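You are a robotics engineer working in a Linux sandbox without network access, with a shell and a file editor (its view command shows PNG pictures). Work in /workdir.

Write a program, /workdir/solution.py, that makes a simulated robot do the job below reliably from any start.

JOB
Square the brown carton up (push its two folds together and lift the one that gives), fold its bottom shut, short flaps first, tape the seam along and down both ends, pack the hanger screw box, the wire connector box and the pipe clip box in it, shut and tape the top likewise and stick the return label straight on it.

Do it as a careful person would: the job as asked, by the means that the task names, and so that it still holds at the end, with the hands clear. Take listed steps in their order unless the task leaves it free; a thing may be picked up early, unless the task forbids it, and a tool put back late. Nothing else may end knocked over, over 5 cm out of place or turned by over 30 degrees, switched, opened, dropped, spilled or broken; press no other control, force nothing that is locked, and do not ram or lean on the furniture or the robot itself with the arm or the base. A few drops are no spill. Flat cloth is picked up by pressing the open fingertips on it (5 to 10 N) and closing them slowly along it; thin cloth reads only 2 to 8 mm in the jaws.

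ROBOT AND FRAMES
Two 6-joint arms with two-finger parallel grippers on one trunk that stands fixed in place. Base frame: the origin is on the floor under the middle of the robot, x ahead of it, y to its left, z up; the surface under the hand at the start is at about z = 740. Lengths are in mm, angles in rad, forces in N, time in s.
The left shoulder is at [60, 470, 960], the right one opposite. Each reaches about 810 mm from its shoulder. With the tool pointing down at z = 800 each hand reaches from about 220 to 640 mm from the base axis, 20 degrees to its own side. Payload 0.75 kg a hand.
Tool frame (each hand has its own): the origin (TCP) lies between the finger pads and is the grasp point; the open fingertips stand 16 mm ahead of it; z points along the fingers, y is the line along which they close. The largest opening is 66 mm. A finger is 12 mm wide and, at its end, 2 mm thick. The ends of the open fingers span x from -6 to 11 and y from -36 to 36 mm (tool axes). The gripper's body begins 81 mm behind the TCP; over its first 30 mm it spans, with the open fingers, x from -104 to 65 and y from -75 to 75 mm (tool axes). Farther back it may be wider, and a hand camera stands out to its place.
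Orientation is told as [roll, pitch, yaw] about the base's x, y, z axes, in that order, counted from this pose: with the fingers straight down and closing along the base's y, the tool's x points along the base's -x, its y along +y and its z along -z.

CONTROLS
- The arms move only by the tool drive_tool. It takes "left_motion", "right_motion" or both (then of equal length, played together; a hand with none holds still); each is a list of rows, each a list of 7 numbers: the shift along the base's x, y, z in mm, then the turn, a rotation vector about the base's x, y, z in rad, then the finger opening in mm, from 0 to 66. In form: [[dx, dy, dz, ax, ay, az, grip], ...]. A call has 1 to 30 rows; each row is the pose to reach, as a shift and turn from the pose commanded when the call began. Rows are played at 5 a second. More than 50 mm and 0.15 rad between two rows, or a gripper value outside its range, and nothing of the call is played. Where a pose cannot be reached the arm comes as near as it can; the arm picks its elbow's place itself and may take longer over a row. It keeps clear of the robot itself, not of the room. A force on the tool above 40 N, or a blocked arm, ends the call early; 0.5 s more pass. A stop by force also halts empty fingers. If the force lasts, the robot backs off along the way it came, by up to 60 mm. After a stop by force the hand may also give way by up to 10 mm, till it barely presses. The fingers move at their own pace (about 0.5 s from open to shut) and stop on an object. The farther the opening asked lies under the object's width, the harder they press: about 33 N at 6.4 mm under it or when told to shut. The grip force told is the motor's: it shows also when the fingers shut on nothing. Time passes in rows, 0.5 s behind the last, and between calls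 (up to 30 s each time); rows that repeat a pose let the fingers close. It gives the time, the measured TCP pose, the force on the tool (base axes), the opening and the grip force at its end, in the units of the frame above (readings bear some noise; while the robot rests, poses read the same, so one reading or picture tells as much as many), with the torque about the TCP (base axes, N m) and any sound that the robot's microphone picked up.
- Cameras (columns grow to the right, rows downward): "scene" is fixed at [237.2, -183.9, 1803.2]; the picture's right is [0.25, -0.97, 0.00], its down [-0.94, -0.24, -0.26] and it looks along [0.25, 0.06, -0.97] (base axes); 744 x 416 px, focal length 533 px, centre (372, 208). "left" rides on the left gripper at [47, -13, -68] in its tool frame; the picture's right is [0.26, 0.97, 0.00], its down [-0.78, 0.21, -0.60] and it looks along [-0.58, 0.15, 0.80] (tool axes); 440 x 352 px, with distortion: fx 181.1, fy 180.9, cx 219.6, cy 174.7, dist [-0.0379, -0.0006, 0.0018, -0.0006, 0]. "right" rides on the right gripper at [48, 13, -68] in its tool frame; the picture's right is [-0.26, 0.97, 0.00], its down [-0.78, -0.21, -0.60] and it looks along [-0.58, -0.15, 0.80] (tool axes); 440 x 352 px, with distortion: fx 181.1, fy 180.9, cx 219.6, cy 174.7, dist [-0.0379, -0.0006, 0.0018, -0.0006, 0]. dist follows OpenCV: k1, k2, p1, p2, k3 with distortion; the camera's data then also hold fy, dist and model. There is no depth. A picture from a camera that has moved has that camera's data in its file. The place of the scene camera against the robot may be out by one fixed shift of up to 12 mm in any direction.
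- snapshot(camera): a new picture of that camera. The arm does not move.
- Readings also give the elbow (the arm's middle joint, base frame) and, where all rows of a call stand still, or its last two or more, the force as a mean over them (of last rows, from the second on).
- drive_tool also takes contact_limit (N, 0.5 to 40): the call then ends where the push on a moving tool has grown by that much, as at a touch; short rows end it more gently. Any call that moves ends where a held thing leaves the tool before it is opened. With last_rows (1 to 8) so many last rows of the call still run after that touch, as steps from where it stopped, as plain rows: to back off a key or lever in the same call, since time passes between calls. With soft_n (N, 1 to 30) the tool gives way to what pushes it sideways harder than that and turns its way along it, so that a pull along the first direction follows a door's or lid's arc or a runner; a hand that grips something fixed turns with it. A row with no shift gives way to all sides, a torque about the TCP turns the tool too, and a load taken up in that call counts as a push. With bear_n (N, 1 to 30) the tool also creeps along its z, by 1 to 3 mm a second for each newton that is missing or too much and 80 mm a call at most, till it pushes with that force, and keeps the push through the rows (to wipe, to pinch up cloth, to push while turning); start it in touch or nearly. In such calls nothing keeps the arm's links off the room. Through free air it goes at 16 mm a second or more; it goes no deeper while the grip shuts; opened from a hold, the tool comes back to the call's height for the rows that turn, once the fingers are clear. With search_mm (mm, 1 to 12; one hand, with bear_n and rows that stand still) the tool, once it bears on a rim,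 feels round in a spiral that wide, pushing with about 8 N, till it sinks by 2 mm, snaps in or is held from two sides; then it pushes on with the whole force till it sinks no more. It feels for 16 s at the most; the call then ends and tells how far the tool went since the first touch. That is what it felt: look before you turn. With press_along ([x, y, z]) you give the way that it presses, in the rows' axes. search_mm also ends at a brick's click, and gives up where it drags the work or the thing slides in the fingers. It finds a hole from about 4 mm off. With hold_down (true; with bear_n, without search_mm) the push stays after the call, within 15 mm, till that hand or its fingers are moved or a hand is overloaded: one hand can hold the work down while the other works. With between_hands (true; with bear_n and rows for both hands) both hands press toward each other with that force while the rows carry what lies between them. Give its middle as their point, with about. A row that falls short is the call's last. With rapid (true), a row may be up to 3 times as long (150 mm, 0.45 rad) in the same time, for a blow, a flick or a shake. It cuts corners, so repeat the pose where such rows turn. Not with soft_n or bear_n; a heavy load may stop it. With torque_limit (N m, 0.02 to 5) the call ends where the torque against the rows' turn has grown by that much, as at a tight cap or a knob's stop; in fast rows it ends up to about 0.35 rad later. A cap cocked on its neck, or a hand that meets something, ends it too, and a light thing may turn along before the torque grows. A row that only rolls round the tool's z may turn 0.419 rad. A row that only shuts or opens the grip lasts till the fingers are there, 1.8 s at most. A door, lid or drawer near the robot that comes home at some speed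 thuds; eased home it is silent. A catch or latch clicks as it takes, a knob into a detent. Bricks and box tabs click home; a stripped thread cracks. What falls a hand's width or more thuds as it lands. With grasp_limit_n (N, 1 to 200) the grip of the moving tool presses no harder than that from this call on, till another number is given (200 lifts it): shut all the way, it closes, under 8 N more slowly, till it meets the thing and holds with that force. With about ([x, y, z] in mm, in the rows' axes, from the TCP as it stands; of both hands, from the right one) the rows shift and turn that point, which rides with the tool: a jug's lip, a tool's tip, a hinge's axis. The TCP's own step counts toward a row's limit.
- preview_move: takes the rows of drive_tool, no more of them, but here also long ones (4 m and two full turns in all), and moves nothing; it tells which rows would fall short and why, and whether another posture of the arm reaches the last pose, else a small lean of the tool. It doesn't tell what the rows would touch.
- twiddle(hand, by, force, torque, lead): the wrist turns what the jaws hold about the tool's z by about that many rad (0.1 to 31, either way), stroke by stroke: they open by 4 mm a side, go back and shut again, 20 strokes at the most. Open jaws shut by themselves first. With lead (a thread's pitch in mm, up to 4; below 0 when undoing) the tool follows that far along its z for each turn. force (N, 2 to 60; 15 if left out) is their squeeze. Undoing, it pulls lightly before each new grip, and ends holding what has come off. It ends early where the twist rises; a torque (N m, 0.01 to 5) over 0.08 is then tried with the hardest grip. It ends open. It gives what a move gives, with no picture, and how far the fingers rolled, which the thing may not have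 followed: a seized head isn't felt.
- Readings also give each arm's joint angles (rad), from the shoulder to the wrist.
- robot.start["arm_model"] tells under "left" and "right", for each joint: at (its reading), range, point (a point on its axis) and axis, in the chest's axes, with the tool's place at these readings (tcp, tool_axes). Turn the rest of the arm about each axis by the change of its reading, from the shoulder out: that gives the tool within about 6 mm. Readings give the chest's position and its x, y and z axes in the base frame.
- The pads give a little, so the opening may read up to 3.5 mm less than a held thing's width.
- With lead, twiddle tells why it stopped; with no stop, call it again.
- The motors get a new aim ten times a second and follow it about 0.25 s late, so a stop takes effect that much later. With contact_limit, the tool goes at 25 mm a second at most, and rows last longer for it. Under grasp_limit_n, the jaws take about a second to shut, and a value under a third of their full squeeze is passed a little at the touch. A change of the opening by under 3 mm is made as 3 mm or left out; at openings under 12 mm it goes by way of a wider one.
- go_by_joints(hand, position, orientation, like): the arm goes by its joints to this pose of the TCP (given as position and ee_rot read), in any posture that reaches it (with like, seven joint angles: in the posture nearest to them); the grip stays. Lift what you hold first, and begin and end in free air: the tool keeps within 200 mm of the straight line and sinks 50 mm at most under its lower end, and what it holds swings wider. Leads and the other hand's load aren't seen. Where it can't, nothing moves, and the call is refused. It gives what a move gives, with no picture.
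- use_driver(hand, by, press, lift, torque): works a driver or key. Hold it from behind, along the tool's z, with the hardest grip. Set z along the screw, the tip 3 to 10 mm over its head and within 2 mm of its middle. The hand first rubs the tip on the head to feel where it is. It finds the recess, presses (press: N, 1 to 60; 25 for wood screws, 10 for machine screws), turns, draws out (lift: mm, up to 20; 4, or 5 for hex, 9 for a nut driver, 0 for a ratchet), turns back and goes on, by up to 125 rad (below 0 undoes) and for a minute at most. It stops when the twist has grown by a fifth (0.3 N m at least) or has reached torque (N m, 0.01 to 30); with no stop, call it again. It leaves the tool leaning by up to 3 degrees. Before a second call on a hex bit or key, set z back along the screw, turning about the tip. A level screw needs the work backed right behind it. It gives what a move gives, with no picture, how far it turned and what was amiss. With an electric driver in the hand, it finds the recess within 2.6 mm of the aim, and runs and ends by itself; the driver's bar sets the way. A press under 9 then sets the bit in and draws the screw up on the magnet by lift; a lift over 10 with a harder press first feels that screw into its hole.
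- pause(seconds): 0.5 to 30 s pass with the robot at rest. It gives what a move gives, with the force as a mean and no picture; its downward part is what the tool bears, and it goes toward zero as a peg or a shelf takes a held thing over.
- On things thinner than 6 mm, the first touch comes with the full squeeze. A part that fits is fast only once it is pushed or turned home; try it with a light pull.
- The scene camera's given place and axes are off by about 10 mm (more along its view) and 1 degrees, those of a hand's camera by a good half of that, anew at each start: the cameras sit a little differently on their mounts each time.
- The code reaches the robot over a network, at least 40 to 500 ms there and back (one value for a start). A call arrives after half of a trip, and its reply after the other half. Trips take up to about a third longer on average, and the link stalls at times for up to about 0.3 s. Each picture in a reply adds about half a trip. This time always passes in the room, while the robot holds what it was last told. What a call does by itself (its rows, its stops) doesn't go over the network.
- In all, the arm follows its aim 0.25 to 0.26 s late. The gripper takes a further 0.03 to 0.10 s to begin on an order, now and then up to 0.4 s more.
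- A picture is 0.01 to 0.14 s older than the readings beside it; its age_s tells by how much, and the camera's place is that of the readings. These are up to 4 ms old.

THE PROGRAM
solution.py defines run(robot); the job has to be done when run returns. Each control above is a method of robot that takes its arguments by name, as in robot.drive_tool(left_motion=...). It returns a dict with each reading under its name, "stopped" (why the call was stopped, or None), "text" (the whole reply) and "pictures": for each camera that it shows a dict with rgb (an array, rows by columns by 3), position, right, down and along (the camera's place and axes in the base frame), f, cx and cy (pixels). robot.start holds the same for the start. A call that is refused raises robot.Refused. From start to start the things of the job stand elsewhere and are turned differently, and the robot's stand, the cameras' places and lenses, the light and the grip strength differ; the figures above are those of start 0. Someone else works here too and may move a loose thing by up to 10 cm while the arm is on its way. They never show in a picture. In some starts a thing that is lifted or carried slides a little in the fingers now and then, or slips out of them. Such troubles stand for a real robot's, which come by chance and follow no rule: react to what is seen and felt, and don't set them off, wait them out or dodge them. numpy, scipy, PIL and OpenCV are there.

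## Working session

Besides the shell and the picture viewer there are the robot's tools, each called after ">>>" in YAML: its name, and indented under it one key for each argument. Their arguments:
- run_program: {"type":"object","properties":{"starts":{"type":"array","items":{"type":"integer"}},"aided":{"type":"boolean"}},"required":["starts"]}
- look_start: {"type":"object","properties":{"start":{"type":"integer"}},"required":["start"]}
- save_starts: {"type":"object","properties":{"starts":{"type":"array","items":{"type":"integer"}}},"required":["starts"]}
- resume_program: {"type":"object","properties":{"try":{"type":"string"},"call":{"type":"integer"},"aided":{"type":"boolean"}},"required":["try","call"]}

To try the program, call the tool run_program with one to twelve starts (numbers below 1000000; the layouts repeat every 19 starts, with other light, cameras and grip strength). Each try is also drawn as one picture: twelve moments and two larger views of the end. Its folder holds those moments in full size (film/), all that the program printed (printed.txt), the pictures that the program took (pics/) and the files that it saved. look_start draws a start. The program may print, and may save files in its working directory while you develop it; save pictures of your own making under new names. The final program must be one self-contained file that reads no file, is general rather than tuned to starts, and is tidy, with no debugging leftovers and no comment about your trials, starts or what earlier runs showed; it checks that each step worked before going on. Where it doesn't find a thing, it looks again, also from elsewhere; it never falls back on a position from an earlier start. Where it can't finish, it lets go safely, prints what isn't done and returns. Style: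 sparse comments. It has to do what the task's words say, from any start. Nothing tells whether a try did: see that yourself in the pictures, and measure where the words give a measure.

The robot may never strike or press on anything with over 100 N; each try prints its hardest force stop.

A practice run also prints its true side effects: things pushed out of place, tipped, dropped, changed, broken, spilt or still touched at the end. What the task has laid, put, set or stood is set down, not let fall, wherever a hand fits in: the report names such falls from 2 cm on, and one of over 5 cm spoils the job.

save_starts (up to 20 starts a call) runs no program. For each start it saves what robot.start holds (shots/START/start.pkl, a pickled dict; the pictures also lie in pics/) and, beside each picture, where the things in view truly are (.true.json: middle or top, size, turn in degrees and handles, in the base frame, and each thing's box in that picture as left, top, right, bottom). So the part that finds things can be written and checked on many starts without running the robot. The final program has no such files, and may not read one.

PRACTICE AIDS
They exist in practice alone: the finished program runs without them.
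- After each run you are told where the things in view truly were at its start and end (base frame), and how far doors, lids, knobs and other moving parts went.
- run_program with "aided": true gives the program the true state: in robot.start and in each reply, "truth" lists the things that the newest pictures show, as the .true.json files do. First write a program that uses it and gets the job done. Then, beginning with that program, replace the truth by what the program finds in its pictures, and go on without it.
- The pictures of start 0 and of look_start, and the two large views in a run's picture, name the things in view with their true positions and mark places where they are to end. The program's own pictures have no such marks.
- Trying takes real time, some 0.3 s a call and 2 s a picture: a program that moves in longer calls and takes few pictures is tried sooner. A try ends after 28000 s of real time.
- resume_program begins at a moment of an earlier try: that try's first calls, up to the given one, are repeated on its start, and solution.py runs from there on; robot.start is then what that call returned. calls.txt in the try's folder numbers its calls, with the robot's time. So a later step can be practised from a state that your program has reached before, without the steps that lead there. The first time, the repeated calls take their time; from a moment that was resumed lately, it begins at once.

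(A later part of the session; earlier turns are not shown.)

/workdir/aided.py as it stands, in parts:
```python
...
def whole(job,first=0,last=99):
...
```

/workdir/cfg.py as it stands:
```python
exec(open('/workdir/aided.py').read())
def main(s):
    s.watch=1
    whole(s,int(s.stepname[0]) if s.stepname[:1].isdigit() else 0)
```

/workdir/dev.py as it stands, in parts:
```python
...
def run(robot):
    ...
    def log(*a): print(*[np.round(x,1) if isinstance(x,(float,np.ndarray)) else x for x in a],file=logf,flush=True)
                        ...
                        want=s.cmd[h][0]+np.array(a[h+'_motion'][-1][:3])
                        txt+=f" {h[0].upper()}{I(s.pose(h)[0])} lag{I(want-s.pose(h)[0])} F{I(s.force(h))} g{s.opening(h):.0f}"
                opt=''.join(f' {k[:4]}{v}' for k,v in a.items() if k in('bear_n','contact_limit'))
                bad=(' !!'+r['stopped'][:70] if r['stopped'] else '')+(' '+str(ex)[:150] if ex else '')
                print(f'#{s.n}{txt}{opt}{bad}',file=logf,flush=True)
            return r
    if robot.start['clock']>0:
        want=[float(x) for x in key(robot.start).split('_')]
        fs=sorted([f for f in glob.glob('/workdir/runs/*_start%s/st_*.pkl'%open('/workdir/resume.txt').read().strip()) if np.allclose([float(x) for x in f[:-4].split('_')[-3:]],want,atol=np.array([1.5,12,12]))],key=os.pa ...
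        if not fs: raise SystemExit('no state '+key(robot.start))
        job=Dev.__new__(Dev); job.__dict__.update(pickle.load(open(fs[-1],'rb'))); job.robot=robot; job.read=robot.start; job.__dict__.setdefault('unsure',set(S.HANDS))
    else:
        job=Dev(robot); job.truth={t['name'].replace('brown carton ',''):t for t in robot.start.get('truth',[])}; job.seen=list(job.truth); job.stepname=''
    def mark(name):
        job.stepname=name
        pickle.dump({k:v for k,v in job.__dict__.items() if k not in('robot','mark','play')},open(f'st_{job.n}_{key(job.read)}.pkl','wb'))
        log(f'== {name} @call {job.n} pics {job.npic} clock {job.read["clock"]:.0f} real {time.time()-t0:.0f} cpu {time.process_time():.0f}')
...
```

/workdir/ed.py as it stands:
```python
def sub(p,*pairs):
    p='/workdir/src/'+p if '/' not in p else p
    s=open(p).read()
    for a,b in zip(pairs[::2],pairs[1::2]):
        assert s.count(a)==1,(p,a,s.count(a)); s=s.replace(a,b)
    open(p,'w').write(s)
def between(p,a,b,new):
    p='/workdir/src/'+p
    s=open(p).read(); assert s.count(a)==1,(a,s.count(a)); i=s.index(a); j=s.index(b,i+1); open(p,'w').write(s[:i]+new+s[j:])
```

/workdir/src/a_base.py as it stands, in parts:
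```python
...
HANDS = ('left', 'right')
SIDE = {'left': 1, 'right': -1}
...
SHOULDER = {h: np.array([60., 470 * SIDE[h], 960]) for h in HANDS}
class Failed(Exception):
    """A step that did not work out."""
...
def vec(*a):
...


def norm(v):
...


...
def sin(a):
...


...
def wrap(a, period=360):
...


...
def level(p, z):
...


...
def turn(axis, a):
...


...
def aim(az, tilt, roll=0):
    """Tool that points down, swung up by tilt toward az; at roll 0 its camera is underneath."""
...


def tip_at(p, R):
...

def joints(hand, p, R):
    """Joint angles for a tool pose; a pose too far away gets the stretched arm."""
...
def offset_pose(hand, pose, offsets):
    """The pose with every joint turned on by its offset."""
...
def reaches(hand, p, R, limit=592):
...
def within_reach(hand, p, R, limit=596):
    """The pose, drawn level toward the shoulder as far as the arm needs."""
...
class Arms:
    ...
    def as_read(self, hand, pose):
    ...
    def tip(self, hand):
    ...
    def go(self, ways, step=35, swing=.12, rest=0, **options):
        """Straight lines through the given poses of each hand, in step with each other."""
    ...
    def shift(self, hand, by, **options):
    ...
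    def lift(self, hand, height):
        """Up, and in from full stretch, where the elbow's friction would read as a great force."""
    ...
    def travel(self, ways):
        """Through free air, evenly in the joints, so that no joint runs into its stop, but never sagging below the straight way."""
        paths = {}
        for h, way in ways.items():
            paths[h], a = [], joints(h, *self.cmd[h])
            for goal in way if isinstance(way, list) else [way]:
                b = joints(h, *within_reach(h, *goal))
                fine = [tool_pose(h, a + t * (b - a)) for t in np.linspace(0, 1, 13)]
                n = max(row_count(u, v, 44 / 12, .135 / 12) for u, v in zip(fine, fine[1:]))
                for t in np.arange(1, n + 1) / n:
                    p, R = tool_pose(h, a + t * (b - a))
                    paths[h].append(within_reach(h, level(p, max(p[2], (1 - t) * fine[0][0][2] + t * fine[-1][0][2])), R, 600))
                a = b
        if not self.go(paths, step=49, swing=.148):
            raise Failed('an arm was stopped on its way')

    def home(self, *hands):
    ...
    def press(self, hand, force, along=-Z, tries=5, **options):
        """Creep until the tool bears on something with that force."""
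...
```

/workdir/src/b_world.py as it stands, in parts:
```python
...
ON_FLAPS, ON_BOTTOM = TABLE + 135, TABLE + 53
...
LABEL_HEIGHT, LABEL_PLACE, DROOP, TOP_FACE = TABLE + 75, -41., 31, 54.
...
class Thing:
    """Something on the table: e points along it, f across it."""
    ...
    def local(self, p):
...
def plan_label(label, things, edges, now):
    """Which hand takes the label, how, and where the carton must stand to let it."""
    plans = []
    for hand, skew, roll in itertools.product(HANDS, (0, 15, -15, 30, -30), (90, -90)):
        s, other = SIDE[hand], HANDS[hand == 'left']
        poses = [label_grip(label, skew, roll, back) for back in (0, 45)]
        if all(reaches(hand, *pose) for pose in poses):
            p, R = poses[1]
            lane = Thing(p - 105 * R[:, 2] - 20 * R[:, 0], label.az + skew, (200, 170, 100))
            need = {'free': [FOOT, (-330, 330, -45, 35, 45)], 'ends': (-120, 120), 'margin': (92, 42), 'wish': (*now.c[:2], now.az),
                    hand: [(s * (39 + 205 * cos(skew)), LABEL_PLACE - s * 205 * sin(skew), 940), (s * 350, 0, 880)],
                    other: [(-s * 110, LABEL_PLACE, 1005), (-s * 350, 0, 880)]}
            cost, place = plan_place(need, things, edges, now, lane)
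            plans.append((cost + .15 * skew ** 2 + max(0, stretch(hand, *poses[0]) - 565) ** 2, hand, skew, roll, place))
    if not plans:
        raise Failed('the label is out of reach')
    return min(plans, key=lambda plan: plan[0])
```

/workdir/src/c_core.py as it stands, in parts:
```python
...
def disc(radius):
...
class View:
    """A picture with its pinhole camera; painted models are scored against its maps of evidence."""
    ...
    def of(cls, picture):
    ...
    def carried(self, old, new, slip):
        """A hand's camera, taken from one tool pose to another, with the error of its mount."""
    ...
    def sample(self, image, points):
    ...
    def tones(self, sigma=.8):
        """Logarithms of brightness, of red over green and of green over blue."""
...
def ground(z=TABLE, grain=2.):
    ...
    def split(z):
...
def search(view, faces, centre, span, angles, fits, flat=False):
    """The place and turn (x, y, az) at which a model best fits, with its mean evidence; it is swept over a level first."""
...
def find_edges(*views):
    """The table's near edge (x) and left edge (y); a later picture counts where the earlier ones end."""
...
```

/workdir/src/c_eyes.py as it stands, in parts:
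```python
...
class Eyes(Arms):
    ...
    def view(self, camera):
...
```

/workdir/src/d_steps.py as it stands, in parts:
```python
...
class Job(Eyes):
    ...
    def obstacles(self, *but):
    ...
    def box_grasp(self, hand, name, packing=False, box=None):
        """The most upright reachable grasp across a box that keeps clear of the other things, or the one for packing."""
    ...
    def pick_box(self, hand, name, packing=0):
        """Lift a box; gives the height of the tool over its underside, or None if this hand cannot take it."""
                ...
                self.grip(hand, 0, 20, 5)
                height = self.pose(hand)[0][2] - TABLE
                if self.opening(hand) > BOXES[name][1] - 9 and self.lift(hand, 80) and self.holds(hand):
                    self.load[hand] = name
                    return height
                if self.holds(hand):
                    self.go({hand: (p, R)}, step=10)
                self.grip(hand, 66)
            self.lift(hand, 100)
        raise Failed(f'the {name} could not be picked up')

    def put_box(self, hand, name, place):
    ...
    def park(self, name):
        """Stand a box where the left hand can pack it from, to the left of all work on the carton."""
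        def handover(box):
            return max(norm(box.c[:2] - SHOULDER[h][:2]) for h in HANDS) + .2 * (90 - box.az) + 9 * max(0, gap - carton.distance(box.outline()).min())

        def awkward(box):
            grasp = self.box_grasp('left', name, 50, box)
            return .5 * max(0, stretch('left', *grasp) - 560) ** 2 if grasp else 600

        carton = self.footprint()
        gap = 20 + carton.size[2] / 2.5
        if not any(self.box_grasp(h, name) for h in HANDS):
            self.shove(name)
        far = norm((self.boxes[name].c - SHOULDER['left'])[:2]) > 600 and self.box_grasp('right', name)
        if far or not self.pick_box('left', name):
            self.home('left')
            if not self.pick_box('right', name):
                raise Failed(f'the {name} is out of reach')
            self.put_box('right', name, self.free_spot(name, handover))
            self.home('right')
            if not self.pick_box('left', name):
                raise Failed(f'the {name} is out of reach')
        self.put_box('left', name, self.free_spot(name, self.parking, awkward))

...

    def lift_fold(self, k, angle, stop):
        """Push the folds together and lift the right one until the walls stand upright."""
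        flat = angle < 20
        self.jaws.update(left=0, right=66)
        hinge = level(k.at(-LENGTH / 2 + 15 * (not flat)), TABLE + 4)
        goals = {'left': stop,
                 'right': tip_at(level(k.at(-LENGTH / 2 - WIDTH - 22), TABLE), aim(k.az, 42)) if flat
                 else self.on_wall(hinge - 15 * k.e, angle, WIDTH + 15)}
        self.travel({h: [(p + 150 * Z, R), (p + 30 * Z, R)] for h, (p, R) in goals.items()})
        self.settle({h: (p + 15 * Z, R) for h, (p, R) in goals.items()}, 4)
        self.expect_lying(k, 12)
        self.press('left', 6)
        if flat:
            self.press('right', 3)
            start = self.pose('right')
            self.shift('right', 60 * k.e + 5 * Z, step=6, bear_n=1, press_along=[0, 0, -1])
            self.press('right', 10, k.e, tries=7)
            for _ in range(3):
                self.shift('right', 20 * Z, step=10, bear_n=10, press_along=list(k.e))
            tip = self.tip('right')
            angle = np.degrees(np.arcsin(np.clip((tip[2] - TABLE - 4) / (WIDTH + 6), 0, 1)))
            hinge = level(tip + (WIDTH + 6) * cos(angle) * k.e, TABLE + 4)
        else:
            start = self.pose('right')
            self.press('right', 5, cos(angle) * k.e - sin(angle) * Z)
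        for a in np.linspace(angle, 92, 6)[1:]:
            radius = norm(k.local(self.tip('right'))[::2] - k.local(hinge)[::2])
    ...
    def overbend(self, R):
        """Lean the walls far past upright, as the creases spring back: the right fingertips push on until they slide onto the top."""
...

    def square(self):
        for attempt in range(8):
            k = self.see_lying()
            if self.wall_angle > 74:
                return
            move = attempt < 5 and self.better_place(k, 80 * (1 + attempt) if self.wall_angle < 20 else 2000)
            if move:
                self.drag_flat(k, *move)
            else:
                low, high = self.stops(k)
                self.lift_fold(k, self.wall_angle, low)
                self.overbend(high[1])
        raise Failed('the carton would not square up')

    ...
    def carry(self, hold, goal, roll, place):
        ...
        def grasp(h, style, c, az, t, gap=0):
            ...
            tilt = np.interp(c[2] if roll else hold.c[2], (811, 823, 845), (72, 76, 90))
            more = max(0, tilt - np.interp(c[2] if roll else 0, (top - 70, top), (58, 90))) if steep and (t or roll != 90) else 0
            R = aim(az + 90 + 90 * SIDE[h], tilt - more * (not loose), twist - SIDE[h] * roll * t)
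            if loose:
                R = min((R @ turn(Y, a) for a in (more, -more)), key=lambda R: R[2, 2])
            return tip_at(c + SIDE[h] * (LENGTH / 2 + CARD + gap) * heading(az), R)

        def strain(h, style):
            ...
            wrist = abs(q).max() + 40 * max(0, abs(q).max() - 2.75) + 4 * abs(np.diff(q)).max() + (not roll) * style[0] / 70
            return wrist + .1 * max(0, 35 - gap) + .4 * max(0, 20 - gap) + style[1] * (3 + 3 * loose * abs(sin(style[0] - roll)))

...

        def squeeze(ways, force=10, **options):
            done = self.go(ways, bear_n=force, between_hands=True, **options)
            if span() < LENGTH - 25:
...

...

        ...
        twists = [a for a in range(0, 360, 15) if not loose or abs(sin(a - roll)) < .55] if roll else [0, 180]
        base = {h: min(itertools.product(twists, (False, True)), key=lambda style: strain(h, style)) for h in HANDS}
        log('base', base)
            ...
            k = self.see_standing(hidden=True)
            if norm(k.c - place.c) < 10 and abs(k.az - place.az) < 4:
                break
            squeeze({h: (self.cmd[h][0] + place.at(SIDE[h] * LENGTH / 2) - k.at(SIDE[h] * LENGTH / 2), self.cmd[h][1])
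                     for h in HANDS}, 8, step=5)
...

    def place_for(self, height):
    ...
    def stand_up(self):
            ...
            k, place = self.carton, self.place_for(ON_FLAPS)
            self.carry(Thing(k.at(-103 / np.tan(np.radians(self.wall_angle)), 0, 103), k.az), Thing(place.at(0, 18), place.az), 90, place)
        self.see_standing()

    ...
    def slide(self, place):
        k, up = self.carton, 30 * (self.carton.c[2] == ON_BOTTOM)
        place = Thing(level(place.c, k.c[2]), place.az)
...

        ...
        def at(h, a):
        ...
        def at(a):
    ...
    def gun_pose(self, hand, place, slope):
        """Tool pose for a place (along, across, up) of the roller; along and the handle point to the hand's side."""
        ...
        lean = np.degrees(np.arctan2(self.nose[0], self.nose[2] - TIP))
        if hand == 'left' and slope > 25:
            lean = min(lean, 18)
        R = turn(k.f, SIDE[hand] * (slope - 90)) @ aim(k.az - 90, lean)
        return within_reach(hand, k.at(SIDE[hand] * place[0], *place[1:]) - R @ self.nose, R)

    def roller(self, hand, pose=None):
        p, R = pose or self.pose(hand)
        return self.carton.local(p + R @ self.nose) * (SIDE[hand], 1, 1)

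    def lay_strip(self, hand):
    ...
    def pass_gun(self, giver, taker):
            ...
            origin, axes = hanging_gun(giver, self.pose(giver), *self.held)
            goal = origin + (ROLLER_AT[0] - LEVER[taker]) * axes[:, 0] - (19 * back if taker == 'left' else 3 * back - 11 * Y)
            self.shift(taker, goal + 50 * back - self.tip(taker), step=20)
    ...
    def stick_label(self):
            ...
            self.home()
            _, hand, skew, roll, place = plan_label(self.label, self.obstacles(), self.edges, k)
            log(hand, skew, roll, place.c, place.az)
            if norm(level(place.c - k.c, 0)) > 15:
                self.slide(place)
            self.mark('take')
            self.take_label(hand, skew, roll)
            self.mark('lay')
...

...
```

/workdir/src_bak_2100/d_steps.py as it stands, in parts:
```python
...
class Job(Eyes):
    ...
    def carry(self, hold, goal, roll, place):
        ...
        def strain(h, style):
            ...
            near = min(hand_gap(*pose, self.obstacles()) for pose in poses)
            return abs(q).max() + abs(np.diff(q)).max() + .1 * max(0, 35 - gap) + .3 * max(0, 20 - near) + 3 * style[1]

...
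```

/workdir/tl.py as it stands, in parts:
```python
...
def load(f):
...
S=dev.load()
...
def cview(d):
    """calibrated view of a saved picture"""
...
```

View /workdir/v/a.png

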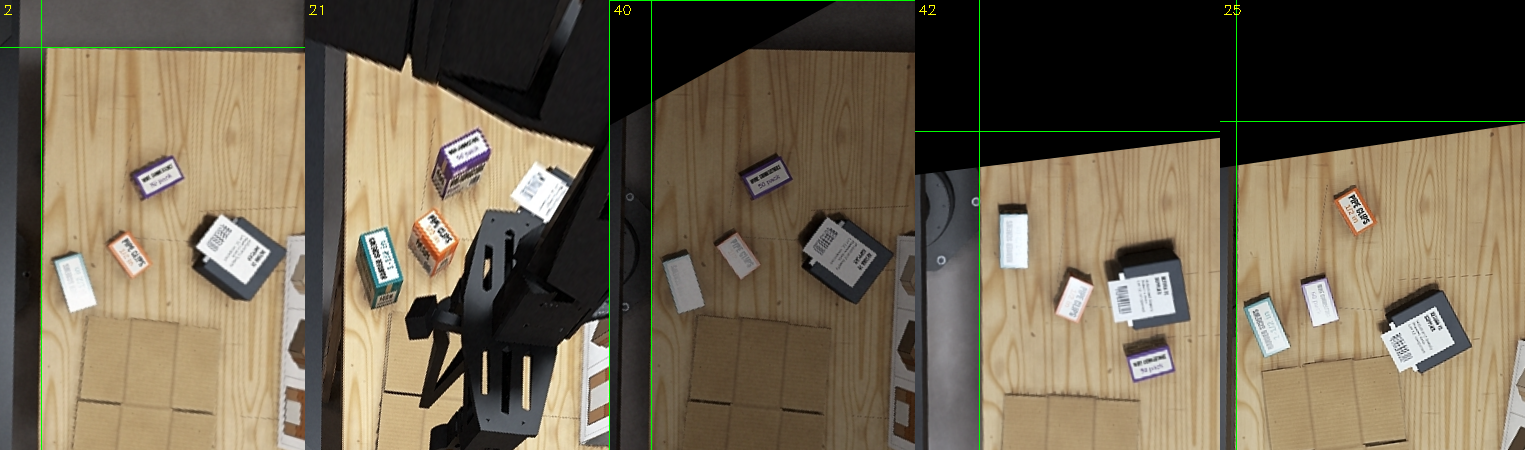

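```bash
cd /workdir && python3 tedge.py 2>/dev/null | tr '|' '\n' | grep '^ 2 '; python3 -c "
import cv2,numpy as np
cv2.imwrite('v/b.png',np.hstack([cv2.imread('runs/127_start40/p/0006_left.png'),cv2.imread('runs/127_start40/p/0003_left.png'),cv2.imread('runs/127_start42/p/0006_left.png')]))"
```

```text
 2 2 232 444 232 444 
 2 21 758 -880 758 -880 
 2 40 232 438 232 538 
```

View /workdir/v/b.png

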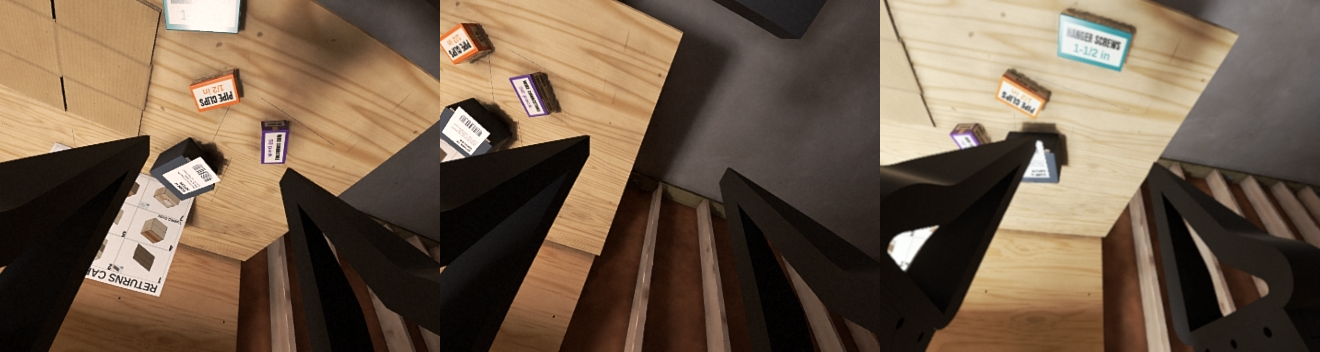

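```bash
cd /workdir && cat > /tmp/e1.py <<'E'
from ed import *
between('c_core.py','def find_edges','def hanging_gun','''def find_edges(scene, close):
    """The table's near edge (x) and left edge (y); the hand's picture fills in where the other ends or is hidden."""
    points = ground()
    x, y = points[0, :, 0], points[:, 0, 1]
    middle = (abs(points[..., 0] - 460) < 120) & (abs(points[..., 1] - 80) < 150)

    def wood_in(view):
        light, red, yellow = (view.sample(tone, points) for tone in view.tones(1.))
        warm = red + yellow
        return np.uint8((warm > .5 * np.percentile(warm[middle], 85)) & (light > np.percentile(light[middle], 70) - .6))

    wood = wood_in(scene) | cv2.erode(wood_in(close), disc(4))
    edge = x[np.cumsum(.35 - wood[(y > -150) & (y < 200)].mean(0)).argmax()]
    return edge, y[np.cumsum((wood[:, (x > edge + 15) & (x < edge + 300)].mean(1) - .3) * (y > 0)).argmax()]


''')
E
PYTHONPATH=.:$PYTHONPATH python3 /tmp/e1.py; cat > tedge.py <<'E'
from tl import *
import sys,re
best={}
for f in sorted(glob.glob('/workdir/runs/*/p/0021_scene.pkl'),key=os.path.getmtime):
    best[int(re.search(r'start(\d+)',f)[1])]=f
for s in sorted(best,key=lambda s:(s%19,s)):
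    d=load(best[s]); st=glob.glob(best[s].split('/p/')[0]+'/st_*.pkl')
    if 'view' not in d or not st: continue
    err=pickle.load(open(max(st,key=os.path.getmtime),'rb'))['errors']['left']
    h=load(best[s].replace('0021_scene','0006_left')); w=S.View.of(h['pic']).carried(h['pose']['left'],S.offset_pose('left',h['pose']['left'],err[:6]),err[6:])
    print(s%19,s,*['%.0f'%x for x in S.find_edges(cview(d),w)],end=' | ')
E
python3 tedge.py; grep -n 'def disc' -A2 src/c_core.py
```

```text
0 0 286 350 | 0 19 286 350 | 0 38 284 350 | 1 1 274 448 | 1 20 276 448 | 1 39 274 444 | 2 2 230 444 | 2 21 226 452 | 2 40 232 438 | 3 3 278 300 | 3 22 280 298 | 3 41 278 298 | 4 4 278 298 | 4 23 278 304 | 4 42 278 296 | 5 5 326 448 | 5 24 324 450 | 5 43 324 448 | 6 6 182 302 | 6 25 182 298 | 6 44 186 298 | 7 7 224 250 | 7 26 224 250 | 7 45 224 248 | 8 8 326 352 | 8 27 324 350 | 8 46 326 352 | 9 28 284 404 | 9 47 286 402 | 10 48 282 352 | 11 49 334 456 | 12 50 274 352 | 13 13 276 400 | 13 32 276 400 | 13 51 276 402 | 14 14 272 396 | 14 33 274 396 | 14 52 274 400 | 15 53 280 350 | 16 16 232 354 | 16 35 230 356 | 16 54 230 354 | 17 17 284 356 | 17 55 284 352 | 18:def disc(radius):
19-    return cv2.getStructuringElement(cv2.MORPH_ELLIPSE, (2 * radius + 1,) * 2)
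20-
```

```bash
cd /workdir && cat > /tmp/e1.py <<'E'
from ed import *
sub('d_steps.py',
"""            more = max(0, tilt - np.interp(c[2] if roll else 0, (top - 70, top), (58, 90))) if steep and (t or roll != 90) else 0
            R = aim(az + 90 + 90 * SIDE[h], tilt - more * (not loose), twist - SIDE[h] * roll * t)
            if loose:
                R = min((R @ turn(Y, a) for a in (more, -more)), key=lambda R: R[2, 2])
""","""            if steep:
                tilt = min(tilt, np.interp(c[2] if roll else 0, (top - 70, top), (58, 90)))
            R = aim(az + 90 + 90 * SIDE[h], tilt, twist - SIDE[h] * roll * t)
""",
" + style[1] * (3 + 3 * loose * abs(sin(style[0] - roll)))"," + 3 * style[1]",
"itertools.product(twists, (False, True)), key","itertools.product(twists, (False, roll != 90)), key",
"Thing(k.at(-103 / np.tan(np.radians(self.wall_angle)), 0, 103), k.az), Thing(place.at(0, 18), place.az), 90, place)",
"Thing(k.at(-103 / np.tan(np.radians(self.wall_angle)), -17, 103), k.az), Thing(place.at(0, 18, 17), place.az), 90, place)",
"k, up = self.carton, 30 * (self.carton.c[2] == ON_BOTTOM)","k, up = self.carton, 30 if self.carton.c[2] == ON_BOTTOM else 17",
"""        far = norm((self.boxes[name].c - SHOULDER['left'])[:2]) > 600 and self.box_grasp('right', name)
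        if far or not self.pick_box('left', name):""","""        if not self.pick_box('left', name):""",
"""            self.lift(hand, 100)
        raise Failed(f'the {name} could not be picked up')
""","""            self.lift(hand, 100)
""",
"""            self.home('left')
            if not self.pick_box('right', name):
                raise Failed(f'the {name} is out of reach')""","""            self.home('left')
            if not self.pick_box('right', name):
                raise Failed(f'the {name} could not be picked up')""",
"""            if not self.pick_box('left', name):
                raise Failed(f'the {name} is out of reach')""","""            if not self.pick_box('left', name):
                raise Failed(f'the {name} could not be picked up')""",
"(19 * back if taker == 'left'","(13 * back if taker == 'left'",
"""        if hand == 'left' and slope > 25:
            lean = min(lean, 18)
        R = turn(k.f, SIDE[hand] * (slope - 90)) @ aim(k.az - 90, lean)
        return within_reach(hand, k.at(SIDE[hand] * place[0], *place[1:]) - R @ self.nose, R)
""","""        if hand == 'left' and slope > 25:
            lean = min(lean, 18)
        for less in range(0, 40, 2):
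            R = turn(k.f, SIDE[hand] * (slope - 90)) @ aim(k.az - 90, lean - less)
            pose = within_reach(hand, k.at(SIDE[hand] * place[0], *place[1:]) - R @ self.nose, R)
            if abs(joints(hand, *self.as_read(hand, pose))[3]) < 2.75 and (SIDE[hand] * joints(hand, *pose)[3] < 1 or slope > 25):
                break
        return pose
""",
"""        def squeeze(ways, force=10, **options):
            done = self.go(ways, bear_n=force, between_hands=True, **options)""",
"""        def squeeze(ways, force=10, **options):
            done = self.go(ways, bear_n=force * (1 if self.boxes else 1.5), between_hands=True, **options)""",
"""            if norm(k.c - place.c) < 10 and abs(k.az - place.az) < 4:
                break
""","""            if norm(k.c - place.c) < 10 and abs(k.az - place.az) < 4 or max(abs(k.local(self.tip(h))[1]) for h in HANDS) > 40:
                break
""",
"""            _, hand, skew, roll, place = plan_label(self.label, self.obstacles(), self.edges, k)
            log(hand, skew, roll, place.c, place.az)
            if norm(level(place.c - k.c, 0)) > 15:
                self.slide(place)
""","""            _, hand, skew, roll, place = plan_label(self.label, self.obstacles(), self.edges, k)
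            log(hand, skew, roll, place.c, place.az)
            for tolerance in 15, 24, 32:
                if norm(level(place.c - k.c, 0)) > tolerance:
                    k = self.slide(place)
""")
sub('b_world.py',
"""            plans.append((cost + .15""","""            lay = [tip_at(place.at(s * 30, LABEL_PLACE, ON_BOTTOM + 100), aim(place.az + 90 + 90 * s + skew + a, 72, roll)) for a in (-8, 8)]
            cost += 2000 * sum(not reaches(hand, *pose, 700) for pose in lay)
            plans.append((cost + .15""")
sub('a_base.py',
"""            paths[h], a = [], joints(h, *self.cmd[h])
""","""            paths[h], a = [], joints(h, *self.cmd[h])
            rolls = -SIDE[h] * vec(*self.read[h + '_joint angles'][4::2])
            a[3::2] = rolls + wrap(a[3::2] - rolls, 2 * np.pi)
""")
E
PYTHONPATH=.:$PYTHONPATH python3 /tmp/e1.py; cat tcarry.py tplan.py | head -60
```

```text
from tl import *
import sys
class Stop(Exception): pass
def job(run,step):
    fs=sorted(glob.glob(f'/workdir/runs/{run}/st_*.pkl'),key=lambda f:int(f.split('/st_')[1].split('_')[0]))
    d=[d for d in (pickle.load(open(f,'rb')) for f in fs) if d['stepname'].startswith(step)][0]
    j=S.Job.__new__(S.Job); j.__dict__.update(d); j.styles=int(sys.argv[1])
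    def stop(*a,**k): raise Stop
    j.travel=stop; return j
S.log=lambda *a: print(*a) if a[0] in('style','base') else 0
T=S.Thing; S.I=lambda v:v
for run,c,az in (('124_start41',(377,-206),94),('124_start42',(352,-291),94),('124_start44',(321,-313),93),('124_start45',(318,-230),95))[int(sys.argv[2]):int(sys.argv[3])]:
    j=job(run,'1'); j.carton=T((*c,744),az); p=j.place_for(S.ON_FLAPS); print(run,p.c,p.az,[b.c[:2] for b in j.boxes.values()])
    try: j.carry(T((*c,847),az),T(p.at(0,18),p.az),90,p)
    except Stop: pass
import dev, numpy as np, time
S=dev.load()
from maps import truth
EDGE=[298,280,234,282,270,300,188,220,330,290,280,342,304,302,276,274,214,284,318]
LEFT=[336,438,452,328,242,496,302,248,370,404,330,428,344,388,388,338,326,340,464]
def things(T):
    l=T['return label']; a=l['yaw']+90
    fe=S.Thing(S.vec(*l['centre'])+14*S.heading(a),a,(145,118,75))
    g=T['red tape gun']; gun=S.Thing(g['centre'],g['yaw'],S.GUN)
    return fe,gun
if __name__=='__main__':
  for s in range(19):
    T=truth(s)
    if 'red tape gun' not in T: T['red tape gun']=dict(centre=[500,-650,770],yaw=10)
    th=things(T); t=T['inside']; now=S.Thing(S.vec(*t['top'])+45*S.heading(t['yaw']+90),t['yaw']+180)
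    out=f"{s:2d} edge {EDGE[s]} {LEFT[s]} |"
    for st in S.STAGES:
        c,k=S.plan_place(S.STAGES[st],th,(EDGE[s],LEFT[s]),now); n=S.STAGES[st]
        gap=S.zone_gaps(k.c[None],k.az,n['free'],S.outlines(th))[0]
        re=[max(S.norm(k.at(*w)-S.SHOULDER[h]) for w in n[h]) for h in S.HANDS]
        out+=f" {k.c[0]:.0f},{k.c[1]:.0f},{k.az:.0f} gap {gap:.0f} re {re[0]:.0f} {re[1]:.0f} ov {k.c[0]-EDGE[s]-89-120*abs(S.cos(k.az)):.0f} |"
    print(out); continue
    l=T['return label']; L=S.Thing(l['centre'],l['yaw']+90); t0=time.time()
    c,h,sk,ro,pl=S.plan_label(L,th,(EDGE[s],LEFT[s]),k)
    pl.size=(248,178,106); pl.c[2]=740
    print(out,f"label {L.c[:2]} {L.az:.0f}: cost {c:.0f} {h} {sk} {ro} {pl.c[:2]} {pl.az} gap {min(S.hand_gap(*S.label_grip(L,sk,ro,b),[pl]) for b in (0,45)):.0f} t{time.time()-t0:.1f}")
```

```bash
cd /workdir && cat > /tmp/t1.py <<'E'
import dev,numpy as np,pickle,glob,os,re
S=dev.load()
from sol import *
j=Job.__new__(Job); j.errors={h:np.zeros(12) for h in HANDS}
for h in HANDS:
 for c,az in (((395,-60,875),90),((350,-120,875),97),((360,-20,793),97),((430,0,793),82)):
    j.carton=Thing(c,az); j.nose=vec(200*sin(33),31*SIDE[h],16+200*cos(33))
    q=np.array([joints(h,*j.gun_pose(h,(a,0,u),sl)) for a,u,sl in ((120,160,45),(-12,150,18),(-12,40,18),(114,40,14),(141,10,4),(135,20,30),(129,35,60),(190,70,65),(245,140,70),(330,60,75))])
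    print(h,c,az,q[:,3].round(1))
best={}
for f in sorted(glob.glob('runs/12*/st_*.pkl'),key=os.path.getmtime): best[int(re.search(r'start(\d+)',f)[1])%19]=f
for s in sorted(best):
    d=pickle.load(open(best[s],'rb')); j.__dict__.update(d); j.boxes={}
    if 'label' not in d: continue
    k=j.place_for(ON_BOTTOM); c,h,sk,ro,pl=plan_label(j.label,j.obstacles(),j.edges,k)
    print(s,k.c[:2],k.az,'label',j.label.c[:2].round(),round(j.label.az),'->',round(c),h,sk,ro,pl.c[:2],pl.az)
E
PYTHONPATH=.:$PYTHONPATH python3 /tmp/t1.py
```

```text
left (395, -60, 875) 90 [-0.5 -1.8 -2.6 -2.1 -2.2 -1.3 -0.2 -0.2 -0.1 -0.1]
left (350, -120, 875) 97 [-0.2 -1.9 -2.6 -2.6 -2.7 -1.5  0.   0.   0.1  0.1]
left (360, -20, 793) 97 [-0.5 -2.7 -2.7 -2.5 -2.2 -1.7 -0.2 -0.1 -0.1 -0.1]
left (430, 0, 793) 82 [-0.8 -1.8 -2.2 -1.8 -1.8 -1.3 -0.5 -0.4 -0.3 -0.3]
right (395, -60, 875) 90 [0.6 1.5 2.1 1.7 1.7 1.4 0.2 0.1 0.1 0.2]
right (350, -120, 875) 97 [0.8 1.4 1.7 1.4 1.4 1.2 0.5 0.4 0.4 0.4]
right (360, -20, 793) 97 [0.7 1.9 2.3 1.8 1.7 1.6 0.3 0.2 0.2 0.2]
right (430, 0, 793) 82 [ 0.2  2.6  2.6  2.3  2.1  2.2 -0.3 -0.2 -0.2 -0.1]
0 [395.  10.] 90 label [636. -73.] -17 -> 47 right 15 90 [395. 170.] 90
1 [390.   0.] 90 label [611.  90.] 14 -> 27 left 0 -90 [ 370. -200.] 90
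2 [375.   0.] 95 label [585.  39.] -37 -> 38 left -15 -90 [360. -60.] 100
3 [390.   0.] 90 label [616. -63.] -5 -> 45 right 0 90 [485. 170.] 90
4 [380. -20.] 90 label [588. -28.] 7 -> 306 right 30 90 [370. 100.] 90
5 [415.  10.] 90 label [616.  75.] 0 -> 13 left 0 -90 [ 420. -150.] 90
6 [355.  40.] 95 label [ 526. -130.] 27 -> 4 right 0 90 [350.  90.] 90
7 [355. -20.] 95 label [ 554. -149.] -17 -> 42 right 15 90 [355. 100.] 90
8 [365.   0.] 90 label [529.  -5.] -6 -> 822 right 0 90 [395. 220.] 90
9 [345. -50.] 95 label [576.  81.] 3 -> 7 left 0 -90 [ 350. -160.] 90
10 [385.   0.] 90 label [580.  31.] -18 -> 13 left 0 -90 [ 375. -160.] 90
11 [420.  10.] 90 label [660.  86.] -16 -> 6 left 0 -90 [ 430. -100.] 90
12 [380.   0.] 90 label [565. -18.] 0 -> 21 right 0 90 [375. 200.] 90
13 [390.   0.] 90 label [603.  18.] 22 -> 18 right 0 90 [370. 190.] 90
14 [330. -40.] 95 label [505.  -4.] 31 -> 1302 right 0 90 [340. 270.] 90
15 [390.   0.] 90 label [640. -56.] -22 -> 25 left 0 -90 [ 380. -220.] 90
16 [350. -20.] 95 label [522. -14.] 1 -> 31 left 0 -90 [ 350. -240.] 90
17 [390.   0.] 90 label [573. -14.] 0 -> 22 right 0 90 [385. 210.] 90
```

```bash
cd /workdir && cat > /tmp/e1.py <<'E'
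from ed import *
sub('d_steps.py',"""            if abs(joints(hand, *self.as_read(hand, pose))[3]) < 2.75 and (SIDE[hand] * joints(hand, *pose)[3] < 1 or slope > 25):""",
"""            if -1 < -SIDE[hand] * joints(hand, *pose)[3] < 2.7:""")
E
PYTHONPATH=.:$PYTHONPATH python3 /tmp/e1.py; awk '/^== 1/{f=1} /^== 3/{f=0} f' runs/127_start53/log.txt | grep -v '^#\|^   (\|held share\|^   gun\|^off' | cut -c1-130 | awk '!/^     /' | head -50
```

```text
== 1 square the carton up @call 102 pics 26 clock 208 real 268 cpu 28
  lying (422,-253,744) 114 ang 1 [2.0] err (4,0,0)
flat [34032, 870, 176]
  lying (421,-252,744) 114 ang 0 [2.0] err (3,2,0)
  lying (379,-248,744) 97 ang 0 [2.0] err (3,2,-0)
  lying (374,-263,744) 93 ang 0 [2.0] err (3,5,0)
  lying (376,-266,744) 93 ang 0 [2.0] err (4,6,1)
DRAG -196 (383,-262,744) 90
  lying (377,-272,744) 90 ang 0 [2.0] err (3,-0,-0)
flat [2327, 173, 333, 333]
  lying (378,-273,744) 90 ang 0 [2.0] err (4,-1,-0)
  lying (358,-240,744) 92 ang 0 [2.0] err (3,-0,0)
  lying (346,-226,744) 93 ang 0 [2.0] err (3,1,0)
  lying (345,-226,744) 93 ang 0 [2.0] err (2,1,0)
DRAG -10 (350,-230,0) 89.8
  lying (342,-228,744) 93 ang 0 [2.0] err (3,1,0)
flat [277, 241, 480, 481]
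  lying (342,-228,744) 94 ang 1 [2.0] err (3,1,1)
  lying (349,-227,744) 93 ang 0 [2.0] err (3,1,1)
  lying (351,-229,744) 92 ang 0 [2.0] err (2,1,1)
DRAG -10 (355,-230,0) 89.2
  lying (352,-232,744) 92 ang 0 [2.0] err (3,1,1)
flat [11, 322, 640, 640]
  lying (351,-232,744) 92 ang 0 [2.0] err (2,2,1)
  lying (345,-218,744) 87 ang 0 [2.0] err (2,1,0)
flat [326, 401, 800, 800]
  lying (345,-218,744) 87 ang 0 [2.0] err (2,1,0)
  lying (344,-200,744) 85 ang 1 [2.0] err (3,1,0)
  lying (343,-201,744) 85 ang 1 [2.0] err (3,1,0)
  lying (342,-187,744) 83 ang 0 [2.0] err (5,2,1)
  lying (341,-185,744) 83 ang 0 [2.0] err (3,3,1)
  lying (345,-167,744) 84 ang 0 [2.0] err (2,3,1)
  lying (344,-168,744) 84 ang 0 [2.0] err (2,1,1)
Trouble: the carton would not square up.

  lying (341,-154,744) 88 ang 0 [2.0] err (3,1,0)
flat [389, 83, 161, 161]
  lying (341,-154,744) 88 ang 1 [2.0] err (3,1,-0)
  lying (353,-146,744) 88 ang 2 [2.0] err (3,1,-1)
  lying (354,-146,744) 88 ang 1 [2.0] err (3,0,-1)
  lying (356,-146,744) 90 ang 0 [2.0] err (2,2,1)
DRAG -10 (355,-150,0) 92.0
  lying (357,-150,744) 89 ang 0 [2.0] err (3,1,0)
flat [0, 160, 320, 320]
  lying (356,-150,744) 90 ang 0 [2.0] err (2,1,1)
  lying (356,-145,744) 91 ang 91 [] err (3,8,1)
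lifting (355,-143,847) (355,-143,847) 574.1 69.7
base {'left': (240, False), 'right': (120, False)}
span 247.5 [array([121.4,  10.1,   5.5]), array([-126.1,   11.7,    0.7])]
  standing (393,-61,875) 93 moved (-2,-1) err (-0,5,1) l0/-1 r0/-0 f0/0 b0/1 [84.0]
```

```bash
cd /workdir && awk '/^flat .326/{f=1} f' runs/127_start53/log.txt | cut -c1-150 | head -24; echo ...; awk '/^flat .0, 160/{f=1} f' runs/127_start53/log.txt | cut -c1-150 | head -19
```

```text
flat [326, 401, 800, 800]
#180 L(349,-67,776) lag(5,0,8) F(1,-2,3) g0 R(330,-540,782) lag(-3,10,0) F(1,-2,4) g66
#181 L(351,-66,764) lag(4,-3,8) F(-2,3,4) g0 R(328,-537,766) lag(4,-3,1) F(-3,2,5) g66
#182 L(352,-67,764) lag(5,-4,11) F(-2,2,2) g0 R(330,-539,765) lag(5,-4,3) F(-3,1,2) g66
  lying (345,-218,744) 87 ang 0 [2.0] err (2,1,0)
#184 L(351,-67,751) lag(5,-4,23) F(-8,12,10) g0 bear6
#185 L(351,-67,751) lag(5,-3,-0) F(-8,11,10) g0 bear6
#186 R(330,-540,757) lag(4,-4,11) F(-4,3,8) g66 bear3
#187 R(330,-540,757) lag(4,-4,0) F(-5,3,8) g66 bear3
#188 R(336,-493,757) lag(0,9,5) F(5,-10,-2) g66 bear1
#189 R(337,-490,757) lag(0,6,-0) F(5,-12,-1) g66 bear10
#190 R(337,-490,757) lag(-1,0,-0) F(3,-14,-1) g66 bear10
#191 R(338,-490,774) lag(-2,-1,2) F(4,-11,-7) g66 bear10
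#192 R(338,-488,795) lag(-1,-2,1) F(5,-11,-6) g66 bear10
#193 R(338,-485,815) lag(-1,-3,1) F(4,-10,-6) g66 bear10
#194 R(339,-449,851) lag(0,-18,3) F(7,-2,-7) g66 bear7
#195 R(340,-413,874) lag(2,-13,3) F(8,-2,-4) g66 bear7
#196 R(337,-378,886) lag(8,-11,9) F(1,0,-4) g66 bear7
#197 R(338,-344,898) lag(9,-7,12) F(1,-0,-5) g66 bear7
#198 R(341,-308,907) lag(8,-2,7) F(-6,-3,1) g66 bear7
#199 L(352,-63,780) lag(6,-4,20) F(8,-11,-9) g0
#200 R(342,-305,915) lag(5,-1,5) F(1,0,-7) g66
     [-81.6   0.5 156.4] [141.   -0.7  29.2]
#201 R(344,-276,920) lag(5,-1,-0) F(-7,-4,-0) g66
...
flat [0, 160, 320, 320]
#343 L(357,-1,778) lag(4,2,6) F(1,0,4) g0 R(355,-474,783) lag(-5,10,-1) F(2,-1,4) g66
#344 L(358,0,766) lag(1,0,4) F(2,-1,3) g0 R(352,-471,766) lag(2,-1,0) F(-3,1,4) g66
  lying (356,-150,744) 90 ang 0 [2.0] err (2,1,1)
#346 L(357,2,751) lag(2,-1,18) F(-7,7,9) g0 bear6
#347 L(357,1,751) lag(2,-1,-0) F(-6,10,14) g0 bear6
#348 R(351,-471,757) lag(3,-1,9) F(-6,0,9) g66 bear3
#349 R(351,-471,756) lag(2,-1,0) F(-6,1,9) g65 bear3
#350 R(357,-424,756) lag(-4,11,5) F(5,-10,-1) g66 bear1
#351 R(357,-423,756) lag(-3,10,0) F(6,-13,-0) g66 bear10
#352 R(356,-422,773) lag(-3,-1,3) F(5,-9,-8) g66 bear10
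#353 R(357,-421,793) lag(-3,-2,2) F(6,-9,-8) g66 bear10
#354 R(357,-418,813) lag(-3,-3,2) F(4,-9,-7) g66 bear10
#355 R(359,-393,848) lag(1,-6,4) F(-1,-5,-5) g66 bear7
#356 R(362,-364,881) lag(-2,-1,2) F(-2,-9,3) g66 bear7
#357 R(363,-326,907) lag(-3,-2,1) F(-4,-10,10) g66 bear7
#358 R(363,-280,923) lag(-2,-5,-1) F(-2,-6,7) g66 bear7
#359 R(364,-234,926) lag(-3,-7,1) F(-4,-5,9) g66 bear7
#360 L(357,7,784) lag(4,-2,15) F(5,-5,-4) g0
```

```bash
cd /workdir && cat > /tmp/e1.py <<'E'
from ed import *
sub('d_steps.py',"def lift_fold(self, k, angle, stop):","def lift_fold(self, k, angle, stop, force):",
"self.press('right', 10, k.e, tries=7)","self.press('right', force, k.e, tries=7)",
"self.shift('right', 20 * Z, step=10, bear_n=10, press_along=list(k.e))","self.shift('right', 20 * Z, step=10, bear_n=force, press_along=list(k.e))",
"""    def square(self):
        for attempt in range(8):""","""    def square(self):
        force = 11
        for attempt in range(8):""",
"""                self.lift_fold(k, self.wall_angle, low)
                self.overbend(high[1])
""","""                self.lift_fold(k, self.wall_angle, low, force)
                self.overbend(high[1])
                force = min(force + 4, 20)
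""")
E
PYTHONPATH=.:$PYTHONPATH python3 /tmp/e1.py; grep -B32 -m1 'short flap stands up' runs/127_start53/log.txt | cut -c1-170 | sed -n '1,6p;12,40p'
```

```text
span 247.5 [array([121.4,  10.1,   5.5]), array([-126.1,   11.7,    0.7])]
#385 L(369,-7,856) lag(-16,4,16) F(8,4,-12) g60 R(373,-285,869) lag(-16,2,1) F(6,-13,-8) g60 bear10
#386 L(395,36,960) lag(-27,3,11) F(2,14,-7) g59 R(394,-245,970) lag(-22,4,-5) F(-3,-17,2) g60 bear10
#387 L(417,76,894) lag(-15,4,-2) F(-9,15,5) g60 R(422,-204,892) lag(-21,4,3) F(-6,-13,4) g60 bear10
#388 L(414,79,875) lag(-12,5,-7) F(-8,14,8) g60 R(420,-200,869) lag(-18,4,1) F(-6,-12,5) g60 bear8
  standing (393,-61,875) 93 moved (-2,-1) err (-0,5,1) l0/-1 r0/-0 f0/0 b0/1 [84.0]
== 2 shut and tape its bottom @call 396 pics 60 clock 766 real 879 cpu 61
  standing (394,-56,875) 93 moved (0,5) err ? l*-0 r*-1 f0 b0 []
excess 12.2 (395,-60,875) 90
#398 L(381,150,1032) lag(3,-1,10) F(-8,6,-3) g55 R(399,-262,1034) lag(9,2,2) F(-8,-3,-2) g56
#399 L(381,106,981) lag(5,-3,9) F(-9,7,-2) g55 R(400,-215,989) lag(0,1,2) F(1,0,3) g56
#400 L(387,101,989) lag(4,-2,11) F(-8,6,-2) g55 R(401,-215,988) lag(1,1,4) F(-1,-1,3) g56
#401 L(385,88,989) lag(2,-3,8) F(-8,9,-3) g55 R(398,-200,990) lag(2,3,7) F(-8,-6,-3) g56
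#402 L(386,80,989) lag(1,-5,9) F(-9,9,-3) g55 R(399,-193,991) lag(0,6,7) F(-8,-6,-4) g56
#403 L(389,74,989) lag(-2,-8,10) F(-9,11,-3) g55 R(399,-186,991) lag(-2,9,7) F(-8,-7,-2) g56
#404 L(391,67,988) lag(-8,-12,9) F(-9,14,-2) g55 R(398,-179,990) lag(-5,14,7) F(-7,-10,0) g56
#405 L(388,55,985) lag(-9,-14,9) F(-8,14,-1) g55 R(396,-166,987) lag(-7,15,7) F(-6,-10,0) g56
#406 L(387,43,978) lag(-11,-15,10) F(-8,15,-2) g55 R(396,-153,980) lag(-9,16,8) F(-4,-9,1) g56
#407 L(386,30,969) lag(-11,-14,8) F(-8,14,-0) g56 R(393,-140,971) lag(-8,14,7) F(-6,-11,-0) g56
#408 L(388,22,957) lag(-12,-14,6) F(-7,14,2) g55 R(393,-129,960) lag(-8,11,3) F(-2,-6,6) g56
#409 L(389,15,951) lag(-13,-10,-4) F(3,6,12) g55 R(394,-125,952) lag(-7,7,-6) F(5,-4,18) g56
#410 L(387,14,933) lag(-11,-7,-3) F(-5,10,7) g55 R(400,-131,950) lag(-9,9,-19) F(-8,-15,25) g56
#411 L(383,16,913) lag(-4,-1,2) F(10,-13,4) g55 R(402,-134,947) lag(-13,9,-30) F(0,-1,1) g56 !!stopped in row 3 (right hand): the force on the tool passed its limit 
#413 L(390,18,954) lag(0,-1,7) F(11,-14,0) g55 R(399,-128,955) lag(-4,-0,3) F(9,7,-1) g56
#414 L(390,66,1027) lag(-3,2,-3) F(10,-10,1) g55 R(399,-178,1022) lag(3,-1,3) F(1,1,-6) g56
#415 L(295,466,1108) lag(-5,2,-20) F(8,-0,5) g55 R(262,-569,1101) lag(-7,-1,-6) F(7,-3,3) g56
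  standing (398,-50,875) 95 moved (5,6) err ? l*100 r*56 f0 b0 []
Trouble: a short flap stands up.
```

```bash
cd /workdir && cat > cfg.py <<'E'
exec(open('/workdir/aided.py').read())
def main(s):
    whole(s,int(s.stepname[0]) if s.stepname[:1].isdigit() else 0,2)
E
python3 -c "import dev; dev.load()"; cat solution.py
```

```text
import sys
sys.path.insert(0, '/workdir')
from dev import run
```

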